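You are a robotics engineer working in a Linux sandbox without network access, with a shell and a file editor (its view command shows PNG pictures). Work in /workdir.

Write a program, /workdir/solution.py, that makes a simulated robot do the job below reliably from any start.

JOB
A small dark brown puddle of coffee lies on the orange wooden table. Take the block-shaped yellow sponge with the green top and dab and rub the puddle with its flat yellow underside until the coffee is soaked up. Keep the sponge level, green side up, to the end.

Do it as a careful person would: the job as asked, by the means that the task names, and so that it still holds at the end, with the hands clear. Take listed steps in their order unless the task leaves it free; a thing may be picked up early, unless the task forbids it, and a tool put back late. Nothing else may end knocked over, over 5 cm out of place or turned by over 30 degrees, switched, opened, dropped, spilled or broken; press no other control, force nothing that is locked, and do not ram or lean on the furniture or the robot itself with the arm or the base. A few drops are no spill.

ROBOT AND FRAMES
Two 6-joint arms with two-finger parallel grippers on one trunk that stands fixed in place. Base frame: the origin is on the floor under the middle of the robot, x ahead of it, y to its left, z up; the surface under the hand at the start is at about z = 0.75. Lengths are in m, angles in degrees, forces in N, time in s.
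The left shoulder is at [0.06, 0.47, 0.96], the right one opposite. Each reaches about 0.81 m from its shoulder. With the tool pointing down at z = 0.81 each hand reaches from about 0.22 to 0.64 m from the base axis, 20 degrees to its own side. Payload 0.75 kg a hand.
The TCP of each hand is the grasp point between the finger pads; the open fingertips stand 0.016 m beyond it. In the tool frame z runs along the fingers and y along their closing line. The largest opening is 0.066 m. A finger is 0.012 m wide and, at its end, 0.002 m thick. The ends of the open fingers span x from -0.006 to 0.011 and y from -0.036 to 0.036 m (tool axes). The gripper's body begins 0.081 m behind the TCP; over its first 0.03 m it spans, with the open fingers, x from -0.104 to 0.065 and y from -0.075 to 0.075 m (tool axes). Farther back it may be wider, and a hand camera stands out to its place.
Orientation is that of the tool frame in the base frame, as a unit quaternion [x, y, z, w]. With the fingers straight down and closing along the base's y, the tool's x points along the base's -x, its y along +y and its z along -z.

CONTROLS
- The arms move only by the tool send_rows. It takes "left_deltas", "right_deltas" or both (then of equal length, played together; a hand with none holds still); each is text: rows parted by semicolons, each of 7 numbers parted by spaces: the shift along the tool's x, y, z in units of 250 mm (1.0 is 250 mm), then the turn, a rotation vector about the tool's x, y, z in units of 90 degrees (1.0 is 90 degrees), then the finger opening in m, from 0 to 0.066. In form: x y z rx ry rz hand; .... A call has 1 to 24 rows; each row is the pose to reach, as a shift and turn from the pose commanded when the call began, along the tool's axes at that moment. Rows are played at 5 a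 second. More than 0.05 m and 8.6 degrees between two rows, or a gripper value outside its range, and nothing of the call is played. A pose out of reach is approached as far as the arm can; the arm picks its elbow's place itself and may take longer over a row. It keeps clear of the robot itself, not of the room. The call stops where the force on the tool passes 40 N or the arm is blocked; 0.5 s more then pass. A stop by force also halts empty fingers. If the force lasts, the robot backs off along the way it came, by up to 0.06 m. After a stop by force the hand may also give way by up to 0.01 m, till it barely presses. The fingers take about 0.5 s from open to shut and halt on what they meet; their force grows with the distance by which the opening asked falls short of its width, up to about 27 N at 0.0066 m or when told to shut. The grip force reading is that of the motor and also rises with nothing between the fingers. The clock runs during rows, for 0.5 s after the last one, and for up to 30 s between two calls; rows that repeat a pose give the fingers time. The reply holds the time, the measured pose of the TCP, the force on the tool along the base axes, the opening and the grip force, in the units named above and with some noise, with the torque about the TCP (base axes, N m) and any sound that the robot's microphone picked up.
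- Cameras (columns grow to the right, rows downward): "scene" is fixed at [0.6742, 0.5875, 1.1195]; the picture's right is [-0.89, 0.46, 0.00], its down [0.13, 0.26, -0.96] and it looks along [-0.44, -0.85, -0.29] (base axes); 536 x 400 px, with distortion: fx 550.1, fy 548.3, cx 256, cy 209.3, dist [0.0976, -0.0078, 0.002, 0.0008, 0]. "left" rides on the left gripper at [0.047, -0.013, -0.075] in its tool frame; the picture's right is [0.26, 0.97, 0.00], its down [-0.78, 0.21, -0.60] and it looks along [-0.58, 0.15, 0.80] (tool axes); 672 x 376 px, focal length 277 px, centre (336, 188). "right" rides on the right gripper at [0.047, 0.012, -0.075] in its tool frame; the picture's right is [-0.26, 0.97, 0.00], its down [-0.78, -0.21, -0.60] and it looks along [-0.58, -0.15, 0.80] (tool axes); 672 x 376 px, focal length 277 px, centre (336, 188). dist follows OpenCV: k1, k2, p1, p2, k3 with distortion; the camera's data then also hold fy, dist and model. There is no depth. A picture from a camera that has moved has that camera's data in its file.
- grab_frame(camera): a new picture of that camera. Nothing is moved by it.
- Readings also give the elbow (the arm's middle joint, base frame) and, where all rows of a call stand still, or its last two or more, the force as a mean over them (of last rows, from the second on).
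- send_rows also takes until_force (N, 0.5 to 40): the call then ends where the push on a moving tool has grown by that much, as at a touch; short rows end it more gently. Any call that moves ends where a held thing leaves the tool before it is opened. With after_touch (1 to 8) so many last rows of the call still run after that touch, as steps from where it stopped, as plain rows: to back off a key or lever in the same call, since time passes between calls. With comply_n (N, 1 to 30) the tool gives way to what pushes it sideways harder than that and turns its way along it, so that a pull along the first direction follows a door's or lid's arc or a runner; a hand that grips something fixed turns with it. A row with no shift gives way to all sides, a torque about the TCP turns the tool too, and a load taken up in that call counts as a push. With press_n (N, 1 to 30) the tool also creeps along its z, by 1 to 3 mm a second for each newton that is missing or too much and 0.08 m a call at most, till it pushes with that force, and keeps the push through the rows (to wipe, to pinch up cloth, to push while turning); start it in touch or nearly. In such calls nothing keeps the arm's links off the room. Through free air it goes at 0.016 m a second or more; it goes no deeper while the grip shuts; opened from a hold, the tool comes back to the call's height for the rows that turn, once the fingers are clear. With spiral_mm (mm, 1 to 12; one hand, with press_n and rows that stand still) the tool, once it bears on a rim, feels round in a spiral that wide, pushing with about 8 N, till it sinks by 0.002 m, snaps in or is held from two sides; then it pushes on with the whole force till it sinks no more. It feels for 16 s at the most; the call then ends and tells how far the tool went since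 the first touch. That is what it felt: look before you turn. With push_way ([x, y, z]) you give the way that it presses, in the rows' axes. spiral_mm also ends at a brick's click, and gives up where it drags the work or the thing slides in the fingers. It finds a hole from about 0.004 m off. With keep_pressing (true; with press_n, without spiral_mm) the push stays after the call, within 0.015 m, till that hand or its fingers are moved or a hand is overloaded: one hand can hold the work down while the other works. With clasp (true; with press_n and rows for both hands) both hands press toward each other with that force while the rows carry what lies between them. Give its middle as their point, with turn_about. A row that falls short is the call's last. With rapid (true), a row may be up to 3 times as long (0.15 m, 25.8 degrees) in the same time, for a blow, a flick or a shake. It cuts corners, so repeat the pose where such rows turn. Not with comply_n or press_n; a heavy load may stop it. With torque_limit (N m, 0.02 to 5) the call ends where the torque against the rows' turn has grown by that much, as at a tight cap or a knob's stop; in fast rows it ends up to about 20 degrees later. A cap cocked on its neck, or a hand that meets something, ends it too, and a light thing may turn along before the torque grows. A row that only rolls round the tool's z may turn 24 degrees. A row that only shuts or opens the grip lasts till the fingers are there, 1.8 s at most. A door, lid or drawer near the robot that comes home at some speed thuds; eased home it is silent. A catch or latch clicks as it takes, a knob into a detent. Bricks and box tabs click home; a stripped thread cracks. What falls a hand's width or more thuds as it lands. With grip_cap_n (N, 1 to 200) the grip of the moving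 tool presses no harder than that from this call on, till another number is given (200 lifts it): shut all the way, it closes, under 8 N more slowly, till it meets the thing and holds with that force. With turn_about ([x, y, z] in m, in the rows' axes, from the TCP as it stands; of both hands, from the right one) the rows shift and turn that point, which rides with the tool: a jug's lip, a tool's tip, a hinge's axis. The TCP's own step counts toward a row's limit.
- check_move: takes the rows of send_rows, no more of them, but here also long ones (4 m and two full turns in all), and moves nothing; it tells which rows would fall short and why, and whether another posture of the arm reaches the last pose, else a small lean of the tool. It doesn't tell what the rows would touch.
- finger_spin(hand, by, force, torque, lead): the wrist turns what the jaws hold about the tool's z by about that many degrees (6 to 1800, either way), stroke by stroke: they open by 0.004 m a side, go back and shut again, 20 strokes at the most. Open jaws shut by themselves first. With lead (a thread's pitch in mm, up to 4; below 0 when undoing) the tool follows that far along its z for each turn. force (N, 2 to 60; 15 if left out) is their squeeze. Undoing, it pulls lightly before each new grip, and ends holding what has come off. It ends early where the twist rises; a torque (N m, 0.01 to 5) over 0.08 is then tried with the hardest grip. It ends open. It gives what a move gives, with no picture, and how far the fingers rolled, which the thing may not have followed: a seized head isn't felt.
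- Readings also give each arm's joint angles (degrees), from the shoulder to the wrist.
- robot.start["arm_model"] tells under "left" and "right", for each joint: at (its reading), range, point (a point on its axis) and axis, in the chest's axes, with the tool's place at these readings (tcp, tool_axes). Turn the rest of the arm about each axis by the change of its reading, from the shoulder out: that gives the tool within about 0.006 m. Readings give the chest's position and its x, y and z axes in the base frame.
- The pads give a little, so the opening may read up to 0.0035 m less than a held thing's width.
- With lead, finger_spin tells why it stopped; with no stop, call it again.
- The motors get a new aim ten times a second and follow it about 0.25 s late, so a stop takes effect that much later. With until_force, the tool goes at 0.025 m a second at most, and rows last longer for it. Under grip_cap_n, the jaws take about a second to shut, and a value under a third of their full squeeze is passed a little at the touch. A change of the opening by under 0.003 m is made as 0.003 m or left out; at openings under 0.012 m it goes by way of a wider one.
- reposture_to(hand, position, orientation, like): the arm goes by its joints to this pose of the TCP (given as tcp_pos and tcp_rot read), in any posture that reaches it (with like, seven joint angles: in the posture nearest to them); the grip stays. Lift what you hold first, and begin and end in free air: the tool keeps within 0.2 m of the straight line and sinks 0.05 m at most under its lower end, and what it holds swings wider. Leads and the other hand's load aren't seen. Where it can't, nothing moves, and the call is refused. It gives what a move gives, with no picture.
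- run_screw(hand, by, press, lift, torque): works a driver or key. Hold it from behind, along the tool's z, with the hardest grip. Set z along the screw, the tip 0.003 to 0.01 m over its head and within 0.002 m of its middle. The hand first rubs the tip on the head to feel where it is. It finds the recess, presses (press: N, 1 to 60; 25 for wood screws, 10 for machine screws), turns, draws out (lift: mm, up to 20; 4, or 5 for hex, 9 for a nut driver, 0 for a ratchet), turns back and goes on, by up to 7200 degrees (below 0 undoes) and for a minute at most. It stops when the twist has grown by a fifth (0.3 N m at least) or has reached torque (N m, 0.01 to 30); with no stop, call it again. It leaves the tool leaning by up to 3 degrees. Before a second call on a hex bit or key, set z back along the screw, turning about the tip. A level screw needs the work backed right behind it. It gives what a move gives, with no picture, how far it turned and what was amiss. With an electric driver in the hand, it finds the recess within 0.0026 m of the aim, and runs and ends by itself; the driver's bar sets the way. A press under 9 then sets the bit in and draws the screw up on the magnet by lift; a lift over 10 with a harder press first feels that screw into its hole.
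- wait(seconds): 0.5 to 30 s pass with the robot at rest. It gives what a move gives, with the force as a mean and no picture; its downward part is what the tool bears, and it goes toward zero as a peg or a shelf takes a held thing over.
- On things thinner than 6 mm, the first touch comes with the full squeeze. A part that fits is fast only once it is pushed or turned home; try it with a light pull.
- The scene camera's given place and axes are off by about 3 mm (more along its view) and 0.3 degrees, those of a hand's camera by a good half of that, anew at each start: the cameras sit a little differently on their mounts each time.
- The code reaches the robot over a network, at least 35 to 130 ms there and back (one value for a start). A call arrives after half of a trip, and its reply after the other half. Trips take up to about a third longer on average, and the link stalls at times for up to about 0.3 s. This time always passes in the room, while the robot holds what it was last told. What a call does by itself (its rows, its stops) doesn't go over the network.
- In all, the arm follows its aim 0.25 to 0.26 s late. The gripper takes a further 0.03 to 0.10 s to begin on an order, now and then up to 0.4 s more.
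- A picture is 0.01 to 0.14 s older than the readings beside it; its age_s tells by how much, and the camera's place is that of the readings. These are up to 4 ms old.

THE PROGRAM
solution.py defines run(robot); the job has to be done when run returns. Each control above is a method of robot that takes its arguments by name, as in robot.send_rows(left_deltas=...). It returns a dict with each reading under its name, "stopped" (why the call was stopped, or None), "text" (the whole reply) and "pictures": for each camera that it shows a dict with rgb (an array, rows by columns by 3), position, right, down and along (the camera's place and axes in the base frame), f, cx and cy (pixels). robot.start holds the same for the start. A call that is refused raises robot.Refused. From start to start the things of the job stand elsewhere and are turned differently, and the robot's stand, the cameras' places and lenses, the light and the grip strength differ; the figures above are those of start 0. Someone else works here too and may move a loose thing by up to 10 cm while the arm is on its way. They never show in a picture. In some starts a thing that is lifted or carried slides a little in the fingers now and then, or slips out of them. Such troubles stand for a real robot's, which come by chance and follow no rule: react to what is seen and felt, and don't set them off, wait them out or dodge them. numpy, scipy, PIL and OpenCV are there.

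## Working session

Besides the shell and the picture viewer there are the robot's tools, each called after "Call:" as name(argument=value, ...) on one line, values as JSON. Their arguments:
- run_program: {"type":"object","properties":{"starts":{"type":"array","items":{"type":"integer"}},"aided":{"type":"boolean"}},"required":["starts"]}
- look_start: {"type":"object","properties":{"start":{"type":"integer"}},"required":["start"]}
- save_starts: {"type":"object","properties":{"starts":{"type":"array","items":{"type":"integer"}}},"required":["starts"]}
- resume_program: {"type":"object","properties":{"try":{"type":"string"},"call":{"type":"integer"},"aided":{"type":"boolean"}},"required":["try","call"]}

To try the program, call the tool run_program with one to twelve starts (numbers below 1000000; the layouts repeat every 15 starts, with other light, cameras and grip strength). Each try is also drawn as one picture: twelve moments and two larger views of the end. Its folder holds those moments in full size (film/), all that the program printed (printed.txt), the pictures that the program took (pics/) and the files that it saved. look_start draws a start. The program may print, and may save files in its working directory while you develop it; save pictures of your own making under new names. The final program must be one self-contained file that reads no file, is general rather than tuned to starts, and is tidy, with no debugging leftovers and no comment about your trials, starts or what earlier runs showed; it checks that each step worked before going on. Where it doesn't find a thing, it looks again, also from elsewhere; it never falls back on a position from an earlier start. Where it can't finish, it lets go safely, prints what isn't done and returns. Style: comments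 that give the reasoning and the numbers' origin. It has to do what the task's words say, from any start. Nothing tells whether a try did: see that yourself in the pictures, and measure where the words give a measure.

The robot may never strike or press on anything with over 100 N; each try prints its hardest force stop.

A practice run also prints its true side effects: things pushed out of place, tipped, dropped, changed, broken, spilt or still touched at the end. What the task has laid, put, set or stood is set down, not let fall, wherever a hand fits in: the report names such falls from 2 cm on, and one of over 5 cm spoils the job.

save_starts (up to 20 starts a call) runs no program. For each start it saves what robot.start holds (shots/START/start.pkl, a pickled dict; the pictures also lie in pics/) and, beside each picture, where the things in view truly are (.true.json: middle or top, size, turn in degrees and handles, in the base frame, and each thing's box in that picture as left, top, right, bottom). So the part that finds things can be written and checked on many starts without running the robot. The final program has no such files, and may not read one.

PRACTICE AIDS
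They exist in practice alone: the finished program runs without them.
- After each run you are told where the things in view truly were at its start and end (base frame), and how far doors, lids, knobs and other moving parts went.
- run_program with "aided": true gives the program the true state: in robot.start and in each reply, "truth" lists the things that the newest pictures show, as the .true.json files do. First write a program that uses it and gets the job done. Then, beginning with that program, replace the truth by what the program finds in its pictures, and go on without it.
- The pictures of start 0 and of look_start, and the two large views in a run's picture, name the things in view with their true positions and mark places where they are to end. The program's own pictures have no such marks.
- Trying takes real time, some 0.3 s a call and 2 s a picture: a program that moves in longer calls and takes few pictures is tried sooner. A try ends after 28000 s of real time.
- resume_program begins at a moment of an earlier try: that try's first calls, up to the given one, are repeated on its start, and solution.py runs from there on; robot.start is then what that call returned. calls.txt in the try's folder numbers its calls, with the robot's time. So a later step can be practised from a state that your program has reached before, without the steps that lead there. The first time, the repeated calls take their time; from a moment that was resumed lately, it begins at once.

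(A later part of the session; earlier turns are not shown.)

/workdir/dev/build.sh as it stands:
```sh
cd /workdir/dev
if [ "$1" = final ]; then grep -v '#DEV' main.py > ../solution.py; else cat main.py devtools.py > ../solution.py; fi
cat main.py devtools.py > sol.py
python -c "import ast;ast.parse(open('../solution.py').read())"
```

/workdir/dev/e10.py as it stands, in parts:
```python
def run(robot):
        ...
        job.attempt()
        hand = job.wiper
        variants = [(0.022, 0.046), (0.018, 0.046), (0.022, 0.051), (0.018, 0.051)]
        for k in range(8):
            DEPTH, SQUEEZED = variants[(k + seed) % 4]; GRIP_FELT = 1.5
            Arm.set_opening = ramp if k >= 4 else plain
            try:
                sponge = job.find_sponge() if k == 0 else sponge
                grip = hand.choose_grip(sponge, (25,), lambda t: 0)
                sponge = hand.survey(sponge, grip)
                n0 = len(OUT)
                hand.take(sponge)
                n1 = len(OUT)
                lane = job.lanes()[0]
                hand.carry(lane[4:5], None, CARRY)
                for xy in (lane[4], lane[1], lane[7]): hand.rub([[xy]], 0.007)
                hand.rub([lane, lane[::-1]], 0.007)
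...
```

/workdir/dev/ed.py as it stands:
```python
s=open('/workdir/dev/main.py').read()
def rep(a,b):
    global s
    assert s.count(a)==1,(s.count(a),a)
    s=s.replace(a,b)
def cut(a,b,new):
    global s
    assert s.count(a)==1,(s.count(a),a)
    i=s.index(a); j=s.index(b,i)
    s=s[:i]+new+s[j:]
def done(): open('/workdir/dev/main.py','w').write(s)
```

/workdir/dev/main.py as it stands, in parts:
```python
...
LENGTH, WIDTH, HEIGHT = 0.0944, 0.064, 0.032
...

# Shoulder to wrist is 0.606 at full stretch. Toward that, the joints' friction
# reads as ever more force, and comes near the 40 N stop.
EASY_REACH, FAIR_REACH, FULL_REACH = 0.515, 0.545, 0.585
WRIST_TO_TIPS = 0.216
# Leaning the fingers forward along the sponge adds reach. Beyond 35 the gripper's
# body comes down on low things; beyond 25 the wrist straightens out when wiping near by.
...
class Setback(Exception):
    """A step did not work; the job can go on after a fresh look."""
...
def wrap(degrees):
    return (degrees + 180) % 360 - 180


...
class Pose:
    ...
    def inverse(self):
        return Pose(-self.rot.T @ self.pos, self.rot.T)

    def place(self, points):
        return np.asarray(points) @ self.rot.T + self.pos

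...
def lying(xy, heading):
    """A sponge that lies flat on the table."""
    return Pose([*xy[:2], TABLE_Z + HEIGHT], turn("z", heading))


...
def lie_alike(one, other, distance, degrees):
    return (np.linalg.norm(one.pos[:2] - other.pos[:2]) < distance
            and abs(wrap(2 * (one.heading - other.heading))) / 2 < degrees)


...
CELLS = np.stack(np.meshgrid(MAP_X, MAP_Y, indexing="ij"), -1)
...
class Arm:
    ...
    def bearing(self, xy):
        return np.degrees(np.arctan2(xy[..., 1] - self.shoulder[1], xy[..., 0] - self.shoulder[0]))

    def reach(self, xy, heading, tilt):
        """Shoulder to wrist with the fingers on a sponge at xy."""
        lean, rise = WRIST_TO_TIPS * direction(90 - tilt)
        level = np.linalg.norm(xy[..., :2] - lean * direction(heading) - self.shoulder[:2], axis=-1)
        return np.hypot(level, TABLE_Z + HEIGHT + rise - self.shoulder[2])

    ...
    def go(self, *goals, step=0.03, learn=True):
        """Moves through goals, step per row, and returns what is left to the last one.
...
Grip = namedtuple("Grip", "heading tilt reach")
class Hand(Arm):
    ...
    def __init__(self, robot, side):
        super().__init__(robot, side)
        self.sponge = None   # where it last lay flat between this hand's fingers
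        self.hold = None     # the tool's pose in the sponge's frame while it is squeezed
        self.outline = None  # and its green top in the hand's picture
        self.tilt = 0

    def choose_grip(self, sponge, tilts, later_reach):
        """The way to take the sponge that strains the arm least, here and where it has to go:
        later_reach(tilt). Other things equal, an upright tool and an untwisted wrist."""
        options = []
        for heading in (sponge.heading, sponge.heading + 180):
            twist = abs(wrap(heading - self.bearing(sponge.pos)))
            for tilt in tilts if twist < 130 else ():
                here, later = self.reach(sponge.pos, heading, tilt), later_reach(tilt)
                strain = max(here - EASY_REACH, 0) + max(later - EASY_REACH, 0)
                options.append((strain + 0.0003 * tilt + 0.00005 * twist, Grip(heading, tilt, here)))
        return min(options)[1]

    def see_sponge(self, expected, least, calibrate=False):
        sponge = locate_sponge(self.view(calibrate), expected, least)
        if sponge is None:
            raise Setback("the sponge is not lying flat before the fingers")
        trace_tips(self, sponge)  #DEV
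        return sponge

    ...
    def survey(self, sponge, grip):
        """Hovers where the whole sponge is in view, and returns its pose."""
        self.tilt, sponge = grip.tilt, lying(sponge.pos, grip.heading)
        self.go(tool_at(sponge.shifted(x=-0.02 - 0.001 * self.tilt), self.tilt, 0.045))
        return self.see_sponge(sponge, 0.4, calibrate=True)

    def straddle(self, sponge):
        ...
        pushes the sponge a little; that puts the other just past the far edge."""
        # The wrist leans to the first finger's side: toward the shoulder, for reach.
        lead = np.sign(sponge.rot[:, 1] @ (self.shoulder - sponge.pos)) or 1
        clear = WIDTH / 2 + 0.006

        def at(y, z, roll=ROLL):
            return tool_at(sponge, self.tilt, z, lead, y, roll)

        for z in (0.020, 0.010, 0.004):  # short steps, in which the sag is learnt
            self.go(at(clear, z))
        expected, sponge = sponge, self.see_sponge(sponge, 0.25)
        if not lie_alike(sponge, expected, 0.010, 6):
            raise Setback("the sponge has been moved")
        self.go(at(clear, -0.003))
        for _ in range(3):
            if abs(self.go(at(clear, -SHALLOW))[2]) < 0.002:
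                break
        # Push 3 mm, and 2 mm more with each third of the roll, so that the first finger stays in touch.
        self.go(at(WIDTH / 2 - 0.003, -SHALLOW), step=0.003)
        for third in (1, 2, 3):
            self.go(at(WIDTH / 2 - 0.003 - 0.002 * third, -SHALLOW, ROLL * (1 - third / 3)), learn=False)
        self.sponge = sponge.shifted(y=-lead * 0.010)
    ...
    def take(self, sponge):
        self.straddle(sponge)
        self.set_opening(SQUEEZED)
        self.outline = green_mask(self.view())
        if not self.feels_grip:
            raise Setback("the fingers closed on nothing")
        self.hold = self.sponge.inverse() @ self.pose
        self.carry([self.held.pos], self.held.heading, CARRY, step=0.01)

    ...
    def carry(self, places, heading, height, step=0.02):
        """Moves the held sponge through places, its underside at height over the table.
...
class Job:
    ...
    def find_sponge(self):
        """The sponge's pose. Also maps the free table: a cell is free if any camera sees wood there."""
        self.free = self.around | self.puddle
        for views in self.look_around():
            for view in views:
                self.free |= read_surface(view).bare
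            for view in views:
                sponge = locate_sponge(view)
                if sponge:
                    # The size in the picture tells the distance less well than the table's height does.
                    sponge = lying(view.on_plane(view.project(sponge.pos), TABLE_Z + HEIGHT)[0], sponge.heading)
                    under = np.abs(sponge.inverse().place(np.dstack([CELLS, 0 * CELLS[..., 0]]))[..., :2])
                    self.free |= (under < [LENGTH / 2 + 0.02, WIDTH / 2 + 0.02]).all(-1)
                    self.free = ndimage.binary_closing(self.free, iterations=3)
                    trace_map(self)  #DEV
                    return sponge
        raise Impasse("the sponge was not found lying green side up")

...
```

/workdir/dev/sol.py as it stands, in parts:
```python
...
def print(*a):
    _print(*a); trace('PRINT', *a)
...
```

```bash
cd /workdir/dev; python flag.py ../runs/018_* | cut -c1-160 | uniq -c; sed -n 1,75p ../runs/018_start34/out.txt | cut -c1-190; cat ../runs/018_start34/calls.txt | head -22 | cut -c1-100; ls ../runs/018_start34/pics | head -40
```

```text
      1 19 t=164.6 off 3 plans rl Fmax 25 slant 3 unseen 0 putback 0 lanes ['[9, 9]'] ['wet cells 0 seen 1.0']
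      1 26 t=189.1 off 6 plans rl Fmax 23 slant 6 unseen 0 putback 0 lanes ['[9, 9, 9]'] ['wet cells 0 seen 1.0']
      1 27 t=168.9 off 7 plans rl Fmax 26 slant 3 unseen 0 putback 0 lanes ['[9, 9]'] ['wet cells 0 seen 1.0']
      1 28 t=156.1 off 31 plans rl Fmax 27 slant 4 unseen 0 putback 0 lanes ['[9, 9, 9]'] ['wet cells 0 seen 1.0']
      1 29 t=171.3 off 2 plans rl Fmax 24 slant 3 unseen 0 putback 0 lanes ['[9, 9]'] ['wet cells 0 seen 1.0']
      1 30 t=185.6 off 9 plans rl Fmax 23 slant 3 unseen 0 putback 0 lanes ['[9, 9, 9]'] ['wet cells 0 seen 1.0']
      1 31 t=175.9 off 1 plans rl Fmax 22 slant 3 unseen 0 putback 0 lanes ['[9, 9, 9]'] ['wet cells 0 seen 1.0']
      1 32 t=166.0 off 7 plans rl Fmax 24 slant 4 unseen 0 putback 0 lanes ['[9, 9]'] ['wet cells 0 seen 1.0']
      1 33 t=170.9 off 2 plans rl Fmax 24 slant 5 unseen 0 putback 0 lanes ['[9, 9]'] ['wet cells 0 seen 1.0']
      1 34 t=134.1 off 13 plans rrrrrrrrrrrr Fmax 16 slant 3 unseen 0 putback 0 lanes ['[9, 9, 9]'] []
     12       PRINT Looking again: the sponge has been moved
      1       PRINT Not done: too many steps went amiss. The coffee is not soaked up.
      1 35 t=158.9 off 4 plans rl Fmax 25 slant 6 unseen 0 putback 0 lanes ['[9, 9]'] ['wet cells 0 seen 1.0']
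      1 36 t=179.3 off 3 plans rl Fmax 26 slant 4 unseen 0 putback 0 lanes ['[9, 9]'] ['wet cells 0 seen 1.0']
L t=2.6 p=[0.289 0.278 1.002] F=[10.6, -10.2, 4.4] w=0.066 g=0.0 q=[38, -17, 0, 119, 3, 67, -18]  
    miss [ 0.713 -0.936 -2.3  ] [0.366 0.291 0.134]
R t=5.1 p=[ 0.29  -0.279  1.001] F=[10.6, 10.1, 4.6] w=0.066 g=0.0 q=[38, -16, 0, 119, 3, 67, -18]  
    miss [-0.487  1.836 -0.6  ] [-0.327  0.172  0.116]
L t=7.1 p=[0.358 0.204 0.91 ] F=[-9.9, 10.3, 0.1] w=0.066 g=0.1 q=[42, 8, 0, 110, 0, 52, 0]  
    miss [ 1.409 -1.267  3.43 ] [-0.294 -0.432 -0.04 ]
L t=8.2 p=[0.344 0.179 0.91 ] F=[-10.8, 11.7, -3.2] w=0.066 g=0.1 q=[46, 9, 0, 108, 0, 53, 0]  
    miss [-0.112 -1.834  3.43 ] [-0.388 -0.371 -0.222]
L t=9.9 p=[0.289 0.278 1.002] F=[9.1, -9.8, 2.5] w=0.066 g=0.0 q=[38, -17, 0, 120, 3, 67, -18]  
    miss [ 0.813 -1.236 -2.2  ] [ 0.591  0.432 -0.069]
  shift (-6, 4)
PUDDLE [0.418 0.094] 1425 [0.411 0.1  ] 1892 left
   fit 101 miss 0.09 fitting 1.0 perim 238
   cand [ 0.383 -0.082  0.788] 45.0 share 0.93 True
   fit 101 miss 0.1 fitting 1.0 perim 239
   cand [ 0.383 -0.082  0.788] 45.2 share 0.93 True
  located (array([ 0.383, -0.082,  0.788]), np.float64(45.0)) share 0.93
LANES [0.487 0.514 0.541] [9, 9, 9] -52.375911868893766 -40.90249971513015
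SPOT [ 0.4   -0.046] room 0.07002856560004639 reach 0.544827330445161
PLAN right [ 0.375 -0.082  0.782] 45 Grip(heading=np.float64(45.01444800464267), tilt=35, reach=np.float64(0.37690659605553184)) [ 0.4   -0.046] 123.37883425405728
R t=12.7 p=[ 0.326 -0.132  0.836] F=[-6.9, -9.1, 6.5] w=0.066 g=0.1 q=[54, 14, 0, 127, -44, 8, 51]  
    miss [4.393 6.101 8.869] [ 1.166 -0.704  0.182]
  mount [ 1.686 -0.75   0.884] 1.0
   fit 167 miss 0.15 fitting 0.98 perim 367
   cand [ 0.38  -0.074  0.788] 44.2 share 0.93 True
  located (array([ 0.38 , -0.074,  0.788]), np.float64(44.2)) share 0.93
  TIPS [-71.7  30.6  29.1] [-70.9 -35.3  32.3] rel [-2.7  2.2  0.6] n [ 0.019 -0.041  0.999]
R t=14.6 p=[ 0.384 -0.083  0.835] F=[-9.0, -7.1, 5.6] w=0.066 g=0.1 q=[45, 24, 0, 112, 65, 14, -54]  
    miss [-2.301 -5.894 -2.208] [-0.467  0.245 -0.311]
R t=15.6 p=[ 0.383 -0.089  0.823] F=[1.7, 1.1, 4.9] w=0.066 g=0.2 q=[45, 26, 0, 113, 71, 13, -61]  
    miss [-0.686  0.212 -0.298] [-0.22  -0.233 -0.115]
R t=16.5 p=[ 0.382 -0.088  0.817] F=[2.9, -0.4, 4.9] w=0.066 g=0.0 q=[45, 26, 0, 113, 76, 12, -65]  
    miss [-0.197 -0.145  0.408] [-0.079 -0.139  0.206]
   fit 214 miss 0.27 fitting 0.97 perim 777
   cand [ 0.387 -0.084  0.784] 42.6 share 0.55 True
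  located (array([ 0.387, -0.084,  0.784]), np.float64(42.6)) share 0.55
  TIPS [ 0.5 37.7 24.2] [  2.4 -25.9   6.4] rel [15.6 -1.1  1.5] n [0.005 0.006 1.   ]
PRINT Looking again: the sponge has been moved
R t=18.3 p=[ 0.382 -0.088  0.865] F=[-1.2, 1.0, -9.3] w=0.066 g=0.1 q=[45, 20, 0, 112, 50, 16, -39]  
    miss [-0.1 -0.3 -4.9] [-0.148  0.302 -0.351]
R t=20.5 p=[ 0.288 -0.279  1.005] F=[8.4, 6.9, -1.6] w=0.066 g=0.0 q=[38, -17, 0, 119, 3, 68, -18]  
    miss [ 1.813  1.836 -5.1  ] [-0.7    0.352  0.368]
   fit 101 miss 0.1 fitting 1.0 perim 238
   cand [ 0.383 -0.082  0.788] 45.0 share 0.93 True
   fit 101 miss 0.11 fitting 1.0 perim 238
   cand [ 0.383 -0.082  0.788] 45.2 share 0.93 True
  located (array([ 0.383, -0.082,  0.788]), np.float64(45.0)) share 0.93
LANES [0.487 0.514 0.541] [9, 9, 9] -52.375911868893766 -40.90249971513015
SPOT [ 0.4   -0.046] room 0.07002856560004639 reach 0.544827330445161
PLAN right [ 0.375 -0.082  0.782] 45 Grip(heading=np.float64(44.998958646255915), tilt=35, reach=np.float64(0.376879761100524)) [ 0.4   -0.046] 123.37883425405728
R t=23.2 p=[ 0.327 -0.13   0.843] F=[-5.4, -8.9, 6.1] w=0.066 g=0.0 q=[54, 14, 0, 126, -43, 8, 50]  
    miss [2.64  3.505 2.469] [ 0.597 -0.274  0.154]
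  mount [ 1.696 -0.943  0.518] 1.0
   fit 172 miss 0.15 fitting 0.99 perim 378
   cand [ 0.38  -0.074  0.789] 44.2 share 0.98 True
  located (array([ 0.38 , -0.074,  0.789]), np.float64(44.2)) share 0.98
  TIPS [-68.3  31.5  35.2] [-67.5 -34.4  38.3] rel [-2.7  1.4  0.6] n [ 0.02  -0.04   0.999]
R t=25.1 p=[ 0.384 -0.085  0.837] F=[-9.9, -8.0, 6.0] w=0.066 g=0.1 q=[45, 24, 0, 113, 65, 14, -55]  
    miss [-1.569 -3.923 -3.917] [-0.507  0.234 -0.046]
R t=26.0 p=[ 0.381 -0.089  0.824] F=[1.3, 0.7, 4.1] w=0.066 g=0.1 q=[45, 25, 0, 114, 73, 13, -63]  
    miss [ 0.533  0.78  -0.407] [-0.177  0.157 -0.25 ]
R t=27.0 p=[ 0.383 -0.087  0.818] F=[-6.6, -8.6, 7.9] w=0.066 g=0.1 q=[45, 26, 0, 113, 75, 12, -65]  
    miss [-1.086 -0.878 -0.401] [-0.01   0.278 -0.031]
   fit 206 miss 0.27 fitting 0.98 perim 794
   cand [ 0.387 -0.084  0.785] 42.6 share 0.53 True
  located (array([ 0.387, -0.084,  0.785]), np.float64(42.6)) share 0.53
  TIPS [ 1.4 37.8 24.3] [  3.7 -25.8   7.1] rel [15.2 -1.2  1.8] n [0.006 0.004 1.   ]
PRINT Looking again: the sponge has been moved
R t=28.8 p=[ 0.383 -0.086  0.864] F=[5.9, 6.7, -7.1] w=0.066 g=0.1 q=[45, 20, 0, 112, 51, 16, -40]  
    miss [-0.6 -0.7 -3.8] [-0.524 -0.071  0.085]
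R t=30.9 p=[ 0.29  -0.28   1.002] F=[8.1, 8.2, -0.6] w=0.066 g=0.0 q=[37, -17, 0, 119, 4, 67, -18]  
    miss [ 0.013  2.436 -2.5  ] [-0.608  0.132  0.614]
   fit 101 miss 0.1 fitting 1.0 perim 238
   cand [ 0.383 -0.082  0.788] 45.0 share 0.93 True
   fit 101 miss 0.11 fitting 1.0 perim 239
1 2.6 s send_rows
2 5.1 s send_rows
3 5.2 s grab_frame
4 5.2 s grab_frame
5 5.3 s grab_frame
6 7.1 s send_rows
7 7.2 s grab_frame
8 7.2 s grab_frame
9 8.2 s send_rows
10 8.3 s grab_frame
11 8.3 s grab_frame
12 9.9 s send_rows
13 10.0 s grab_frame
14 10.0 s grab_frame
15 10.1 s grab_frame
16 12.7 s send_rows
17 12.7 s grab_frame
18 14.6 s send_rows
19 15.6 s send_rows
20 16.5 s send_rows
21 16.6 s grab_frame
22 18.3 s send_rows
000_left.json
000_left.png
000_right.json
000_right.png
000_scene.json
000_scene.png
004_scene.json
004_scene.png
005_left.json
005_left.png
006_right.json
006_right.png
008_left.json
008_left.png
009_scene.json
009_scene.png
011_left.json
011_left.png
012_scene.json
012_scene.png
014_scene.json
014_scene.png
015_left.json
015_left.png
016_right.json
016_right.png
018_right.json
018_right.png
023_right.json
023_right.png
026_scene.json
026_scene.png
027_left.json
027_left.png
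028_right.json
028_right.png
030_right.json
030_right.png
035_right.json
035_right.png
```

```bash
cd /workdir/dev; for d in ../runs/018_* ../runs/015_*; do echo -n "$(basename $d) stops $(grep -c 'left the tool' $d/out.txt) minIoU $(grep HELD $d/out.txt | awk '{print $3}' | sort -n | head -1) "; grep PLAN $d/out.txt | head -2 | sed 's/np.float64//g; s/Grip(heading=//; s/\(\.[0-9][0-9][0-9]\)[0-9]*/\1/g' | cut -c6- | tr '\n' '|'; echo; done; python - <<'E'
import re,glob,numpy as np
for d in sorted(glob.glob('/workdir/runs/01[58]_*')):
    L=open(d+'/out.txt').read().split('\n')
    out=[]
    for i,l in enumerate(L):
        if l.startswith('PLAN'):
            loc=[x for x in L[i:i+30] if 'located (' in x][:2]
            if len(loc)==2:
                p=[np.array(re.search(r'\[(.*?)\]',x).group(1).replace(',',' ').split(),float) for x in loc]
                out.append(round(np.linalg.norm((p[0]-p[1])[:2])*1000))
    q=[int(re.search(r'q=\[(.*?)\]',l).group(1).split(',')[5]) for l in L if ' q=[' in l]
    print(d[-11:],out[:3],'min bend',min(q))
E
```

```text
018_start19 stops 2 minIoU 0.89 right [ 0.391 -0.081  0.782] 45 (45.120), tilt=0, reach=(0.512)) [ 0.346 -0.044] 119.092|left [ 0.355 -0.05   0.782] 119 (299.204), tilt=25, reach=(0.506)) [ 0.392 -0.036] None|
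018_start26 stops 0 minIoU 0.94 right [ 0.375 -0.098  0.782] 137 (136.798), tilt=0, reach=(0.489)) [ 0.326 -0.054] 116.922|left [ 0.333 -0.05   0.782] 117 (297.289), tilt=20, reach=(0.514)) [ 0.326 -0.054] None|
018_start27 stops 0 minIoU 0.92 right [ 0.323 -0.191  0.782] 125 (124.796), tilt=0, reach=(0.385)) [ 0.346 -0.044] 119.104|left [ 0.346 -0.043  0.782] 119 (299.346), tilt=25, reach=(0.496)) [ 0.35  -0.062] None|
018_start28 stops 1 minIoU 0.91 right [ 0.394 -0.088  0.782] 127 (127.103), tilt=0, reach=(0.508)) [ 0.338 -0.048] 118.226|left [ 0.402 -0.057  0.785] 123 (302.941), tilt=25, reach=(0.537)) [ 0.356 -0.058] None|
018_start29 stops 2 minIoU 0.92 right [ 0.402 -0.097  0.782] 55 (55.206), tilt=0, reach=(0.507)) [ 0.346 -0.044] 119.114|left [ 0.35  -0.051  0.782] 121 (301.234), tilt=25, reach=(0.505)) [ 0.39  -0.036] None|
018_start30 stops 1 minIoU 0.89 right [ 0.529 -0.123  0.782] 68 (67.695), tilt=28, reach=(0.499)) [ 0.346 -0.044] 119.074|left [ 0.357 -0.04   0.782] 118 (298.231), tilt=25, reach=(0.499)) [ 0.396 -0.034] None|
018_start31 stops 0 minIoU 0.94 right [ 0.44  -0.135  0.782] 113 (112.948), tilt=0, reach=(0.507)) [ 0.346 -0.044] 119.092|left [ 0.348 -0.04   0.782] 119 (299.048), tilt=20, reach=(0.512)) [ 0.378 -0.024] None|
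018_start32 stops 1 minIoU 0.92 right [ 0.396 -0.223  0.782] 54 (53.579), tilt=0, reach=(0.418)) [ 0.32  -0.058] 116.216|left [ 0.322 -0.062  0.782] 117 (296.937), tilt=25, reach=(0.501)) [ 0.322 -0.076] None|
018_start33 stops 2 minIoU 0.92 right [ 0.423 -0.207  0.782] -14 (-14.428), tilt=0, reach=(0.449)) [ 0.342 -0.046] 118.666|left [ 0.347 -0.061  0.782] 117 (297.045), tilt=25, reach=(0.512)) [ 0.406 -0.028] None|
018_start34 stops 0 minIoU  right [ 0.375 -0.082  0.782] 45 (45.014), tilt=35, reach=(0.376)) [ 0.4   -0.046] 123.378|right [ 0.375 -0.082  0.782] 45 (44.998), tilt=35, reach=(0.376)) [ 0.4   -0.046] 123.378|
018_start35 stops 1 minIoU 0.9 right [ 0.327 -0.175  0.782] 35 (34.670), tilt=0, reach=(0.399)) [ 0.346 -0.044] 119.097|left [ 0.354 -0.059  0.782] 117 (296.762), tilt=25, reach=(0.514)) [ 0.384 -0.042] None|
018_start36 stops 0 minIoU 0.93 right [ 0.529 -0.25   0.782] 124 (304.255), tilt=10, reach=(0.514)) [ 0.348 -0.044] 119.263|left [ 0.356 -0.052  0.782] 119 (298.683), tilt=25, reach=(0.508)) [ 0.378 -0.046] None|
015_start14 stops 2 minIoU [117.1 right [ 0.405 -0.099  0.782] 55 (55.024), tilt=0, reach=(0.507)) [ 0.346 -0.044] 119.074|left [ 0.351 -0.053  0.782] 119 (299.434), tilt=25, reach=(0.507)) [ 0.374 -0.048] None|
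015_start15 stops 0 minIoU [108.3 right [ 0.529 -0.134  0.782] 68 (67.523), tilt=20, reach=(0.516)) [ 0.346 -0.044] 119.075|left [ 0.358 -0.047  0.782] 118 (297.635), tilt=25, reach=(0.505)) [ 0.396 -0.034] None|
015_start16 stops 2 minIoU [104.1 right [ 0.44  -0.139  0.782] 113 (113.395), tilt=0, reach=(0.505)) [ 0.346 -0.044] 119.092|left [ 0.346 -0.044  0.782] 119 (299.124), tilt=20, reach=(0.514)) [ 0.374 -0.026] None|
015_start17 stops 15 minIoU [114.3 right [ 0.397 -0.219  0.782] 53 (53.426), tilt=0, reach=(0.422)) [ 0.32  -0.058] 116.208|left [ 0.325 -0.064  0.782] 117 (297.274), tilt=25, reach=(0.504)) [ 0.326 -0.074] None|
015_start18 stops 0 minIoU [115. right [ 0.419 -0.205  0.782] 166 (345.748), tilt=0, reach=(0.448)) [ 0.342 -0.046] 118.675|left [ 0.345 -0.055  0.782] 117 (297.431), tilt=25, reach=(0.506)) [ 0.35  -0.062] None|
015_start19 stops 2 minIoU [108.9 right [ 0.391 -0.081  0.782] 45 (45.117), tilt=0, reach=(0.512)) [ 0.346 -0.044] 119.092|left [ 0.355 -0.048  0.782] 119 (298.560), tilt=25, reach=(0.505)) [ 0.392 -0.036] None|
015_start20 stops 1 minIoU [113.5 right [ 0.313 -0.175  0.782] 35 (34.835), tilt=0, reach=(0.390)) [ 0.336 -0.048] 118.044|left [ 0.333 -0.056  0.782] 119 (298.801), tilt=25, reach=(0.501)) [ 0.364 -0.054] None|
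015_start21 stops 0 minIoU [111.3 right [ 0.528 -0.247  0.782] 124 (304.265), tilt=10, reach=(0.515)) [ 0.346 -0.044] 119.099|left [ 0.349 -0.055  0.782] 120 (300.232), tilt=25, reach=(0.508)) [ 0.366 -0.052] None|
015_start22 stops 0 minIoU [100.7 right [ 0.339 -0.182  0.782] 110 (110.159), tilt=0, reach=(0.402)) [ 0.342 -0.046] 118.635|left [ 0.335 -0.048  0.782] 121 (300.849), tilt=25, reach=(0.495)) [ 0.36  -0.056] None|
015_start23 stops 1 minIoU [116.4 right [ 0.323 -0.157  0.782] 16 (16.028), tilt=0, reach=(0.410)) [ 0.346 -0.044] 119.092|left [ 0.341 -0.049  0.782] 120 (299.659), tilt=25, reach=(0.499)) [ 0.36  -0.056] None|
015_start24 stops 2 minIoU [121.1 right [ 0.328 -0.15   0.782] 97 (97.478), tilt=0, reach=(0.418)) [ 0.32  -0.058] 116.225|left [ 0.314 -0.05   0.782] 117 (296.733), tilt=20, reach=(0.505)) [ 0.32  -0.058] None|
015_start25 stops 0 minIoU [111. right [ 0.339 -0.109  0.782] 63 (62.872), tilt=0, reach=(0.457)) [ 0.346 -0.044] 119.097|left [ 0.351 -0.047  0.782] 118 (298.194), tilt=25, reach=(0.502)) [ 0.37 -0.05] None|
015_start14 [4, 1] min bend 19
015_start15 [3, 3] min bend 22
015_start16 [3, 2] min bend 25
015_start17 [4, 3, 3] min bend 14
015_start18 [6, 1] min bend 18
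015_start19 [2, 1, 2] min bend 10
015_start20 [3, 2] min bend 25
015_start21 [4, 1] min bend 24
015_start22 [8, 2] min bend 26
015_start23 [0, 3] min bend 24
015_start24 [4, 3] min bend 31
015_start25 [2, 6] min bend 20
018_start19 [2, 2] min bend 17
018_start26 [4, 9] min bend 32
018_start27 [3, 3] min bend 24
018_start28 [10, 4] min bend 17
018_start29 [3, 2] min bend 17
018_start30 [3, 3] min bend 21
018_start31 [4, 2] min bend 26
018_start32 [4, 3] min bend 22
018_start33 [6, 2] min bend 18
018_start34 [12, 12, 12] min bend 8
018_start35 [3, 3] min bend 25
018_start36 [5, 2] min bend 26
```

```bash
cd /workdir/dev; sed -n 1,32p ../runs/018_start28/out.txt | grep -v "miss\|fit" | cut -c1-170; python - <<'E'
import cv2,numpy as np
R='/workdir/runs/'
a=[cv2.imread(R+f'018_start{s}/map0.png') for s in (34,19)]
b=[cv2.resize(cv2.imread(R+f'018_start34/pics/{n}.png'),(550,308)) for n in ('014_scene','016_right')]
cv2.imwrite('t.png',np.vstack([np.hstack(a),np.hstack(b)]))
E
```

```text
L t=2.6 p=[0.289 0.278 1.002] F=[11.0, -9.9, 5.2] w=0.0659 g=0.1 q=[38, -17, 0, 119, 3, 67, -18]  
R t=5.1 p=[ 0.289 -0.277  1.002] F=[9.9, 8.9, 3.6] w=0.0659 g=0.0 q=[38, -16, 0, 119, 3, 67, -18]  
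L t=7.1 p=[0.354 0.203 0.909] F=[-10.2, 10.3, 0.0] w=0.0659 g=0.0 q=[42, 8, 0, 110, 0, 52, 0]  
L t=8.3 p=[0.339 0.18  0.91 ] F=[-9.7, 12.2, -2.0] w=0.0659 g=0.1 q=[46, 9, 0, 109, 0, 53, 0]  
L t=10.0 p=[0.288 0.277 1.001] F=[11.9, -10.7, 2.3] w=0.0659 g=0.0 q=[38, -17, 0, 120, 3, 67, -18]  
  shift (-5, -8)
PUDDLE [0.422 0.093] 1390 [0.417 0.084] 1915 left
   cand [ 0.399 -0.069  0.79 ] -52.4 share 0.94 True
   cand [ 0.399 -0.069  0.79 ] 127.1 share 0.94 True
  located (array([ 0.399, -0.069,  0.79 ]), np.float64(127.1)) share 0.94
LANES [0.506 0.527 0.549] [9, 9, 9] -53.5319563200523 -40.84317692461018
SPOT [ 0.338 -0.048] room 0.10023971268913334 reach 0.5145214670942273
PLAN right [ 0.394 -0.088  0.782] 127 Grip(heading=np.float64(127.10329119220681), tilt=0, reach=np.float64(0.5088002118329996)) [ 0.338 -0.048] 118.22615450745067
R t=13.5 p=[ 0.404 -0.1    0.839] F=[-12.5, -14.9, 0.0] w=0.0659 g=0.0 q=[47, 38, 0, 76, 0, 66, -80]  
  mount [ 0.544 -1.185 -0.057] 1.0
   cand [ 0.402 -0.057  0.785] 122.9 share 0.76 True
  located (array([ 0.402, -0.057,  0.785]), np.float64(122.9)) share 0.76
  TIPS [-43.5  53.3  40.4] [-38.8 -12.5  38.3] rel [1.8 0.2 4.1] n [-0.022 -0.021  1.   ]
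SPOT [ 0.356 -0.058] room 0.10184301645179213 reach 0.5142404812140701
PLAN left [ 0.402 -0.057  0.785] 123 Grip(heading=np.float64(302.94183105433063), tilt=25, reach=np.float64(0.5370737960532527)) [ 0.356 -0.058] None
R t=16.8 p=[ 0.287 -0.277  1.004] F=[10.3, 9.8, 1.3] w=0.0659 g=0.0 q=[38, -17, 0, 119, 4, 68, -19]  
L t=20.0 p=[ 0.374 -0.014  0.838] F=[-11.1, 16.6, 2.1] w=0.0659 g=0.1 q=[57, 38, 0, 80, -1, 38, 0]  
```

View /workdir/dev/t.png

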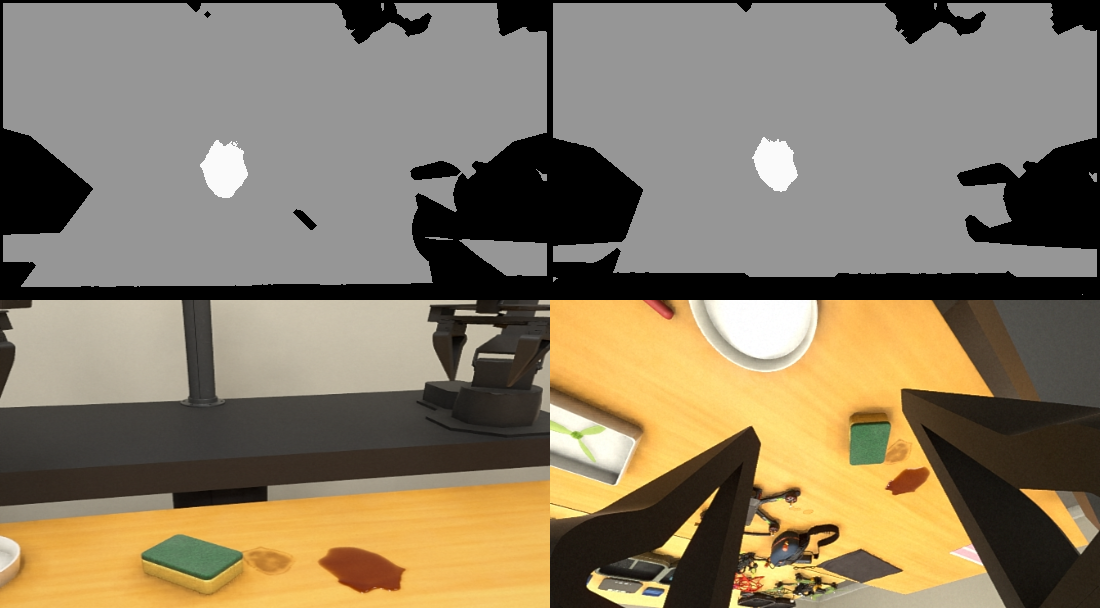

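```bash
cd /workdir/dev; python - <<'E'
from ed import *; import ed
rep('''# Shoulder to wrist is 0.606 at full stretch. Toward that, the joints' friction
# reads as ever more force, and comes near the 40 N stop.
EASY_REACH, FAIR_REACH, FULL_REACH = 0.515, 0.545, 0.585
WRIST_TO_TIPS = 0.216
''','''ARM_LENGTH, WRIST_TO_TIPS = 0.606, 0.216  # from the robot's model; the first is shoulder to wrist
# Toward full stretch the joints' friction reads as ever more force, and comes near the 40 N stop.
EASY_REACH, FAIR_REACH, FULL_REACH = 0.515, 0.545, 0.585
''')
cut('''    def choose_grip(self, sponge, tilts, later_reach):''','''    def see_sponge(''','''    def choose_grip(self, sponge, tilts, later_reach):
        """The way to take the sponge that strains the arm least, here and where it has to go:
        later_reach(tilt). Other things equal, an upright tool, an untwisted wrist and a tilt
        that hasn't just failed. Each is weighed as so much more reach."""
        options = []
        for heading in (sponge.heading, sponge.heading + 180):
            twist = abs(wrap(heading - self.bearing(sponge.pos)))
            for tilt in tilts if twist < 130 else ():
                here, later = self.reach(sponge.pos, heading, tilt), later_reach(tilt)
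                # With the tool nearly in line with the forearm, any small turn swings the wrist far.
                forearm_slope = np.degrees(np.arccos(min(here / ARM_LENGTH, 1)))
                bend = 90 - tilt * np.cos(np.radians(twist)) - forearm_slope
                strain = max(here - EASY_REACH, 0) + max(later - EASY_REACH, 0) + 0.002 * max(25 - bend, 0)
                cost = strain + 0.0003 * tilt + 0.00005 * twist + 0.01 * self.tilts_tried.count(tilt)
                options.append((cost, Grip(heading, tilt, here)))
        return min(options)[1]

''')
rep('''        self.outline = None  # and its green top in the hand's picture
        self.tilt = 0
''','''        self.outline = None  # and its green top in the hand's picture
        self.tilt, self.tilts_tried = 0, []
''')
rep('''        self.tilt, sponge = grip.tilt, lying(sponge.pos, grip.heading)
''','''        self.tilt, sponge = grip.tilt, lying(sponge.pos, grip.heading)
        self.tilts_tried.append(self.tilt)
''')
rep('''        self.hold = self.sponge.inverse() @ self.pose
        self.carry(''','''        self.hold, self.tilts_tried = self.sponge.inverse() @ self.pose, []
        self.carry(''')
rep('''        for z in (0.020, 0.010, 0.004):  # short steps, in which the sag is learnt
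            self.go(at(clear, z))
        expected, sponge = sponge, self.see_sponge(sponge, 0.25)
        if not lie_alike(sponge, expected, 0.010, 6):
            raise Setback("the sponge has been moved")
''','''        # The readings' error changes with the posture: aim anew till the sponge lies as expected.
        for _ in range(3):
            for z in (0.020, 0.010, 0.004):  # short steps, in which the sag is learnt
                self.go(at(clear, z))
            expected, sponge = sponge, self.see_sponge(sponge, 0.25)
            if lie_alike(sponge, expected, 0.008, 5):
                break
            if not lie_alike(sponge, expected, 0.03, 15):
                raise Setback("the sponge has been moved")
        else:
            raise Setback("the sponge does not lie still")
''')
rep('''                    under = np.abs(sponge.inverse().place(np.dstack([CELLS, 0 * CELLS[..., 0]]))[..., :2])
                    self.free |= (under < [LENGTH / 2 + 0.02, WIDTH / 2 + 0.02]).all(-1)
''','''                    # The table under it is free too, and the 35 mm round it that it may hide.
                    under = np.abs(sponge.inverse().place(np.dstack([CELLS, 0 * CELLS[..., 0]]))[..., :2])
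                    self.free |= (under < [LENGTH / 2 + 0.035, WIDTH / 2 + 0.035]).all(-1)
''')
ed.done()
E
sh build.sh; cat e9.py | head -40
```

```text
def run(robot):
    job = Job(robot)
    rng = np.random.default_rng(int(robot.start['left_tcp_pos'][0] * 1e4))
    try:
        job.find_puddle()
        hand = job.helper
        sponge = job.find_sponge()
        for k in range(7):
            try:
                grip = hand.choose_grip(sponge, (0,), lambda t: 0)
                sponge = hand.survey(sponge, grip)
                hand.take(sponge)
                spot = np.array([0.38, -0.12]) + rng.uniform(-0.03, 0.03, 2)
                hand.carry([spot], rng.uniform(70, 125), CARRY)
                n = len(OUT)
                hand.let_go()
                L = [l for l in OUT[n:] if 'TIPS' in l or 'PUT' in l]
                ws = [l.split('w=')[1][:6].strip() for l in OUT[n:] if 'w=' in l]
                sponge = locate_sponge(hand.view(), None, 0.3) or job.find_sponge()
                trace('CYCLE', k, 'w', [w for a, w in zip([''] + ws, ws) if a != w], 'looks', len(L), 'drag', np.round((sponge.pos[:2] - spot) * 1000))
                sponge = lying(sponge.pos, sponge.heading)
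            except Setback as why:
                print('Setback', why)
                job.let_go(); sponge = job.find_sponge()
    finally:
        trace_save()
```

```bash
cd /workdir/dev; sed -i 's/grip = hand.choose_grip(sponge, (25,), lambda t: 0)/grip = hand.choose_grip(sponge, (25,), lambda t: 0)/' e10.py; cat main.py devtools.py e10.py > ../solution.py; python -c "import ast;ast.parse(open('../solution.py').read())"
```

```text
(no output)
```

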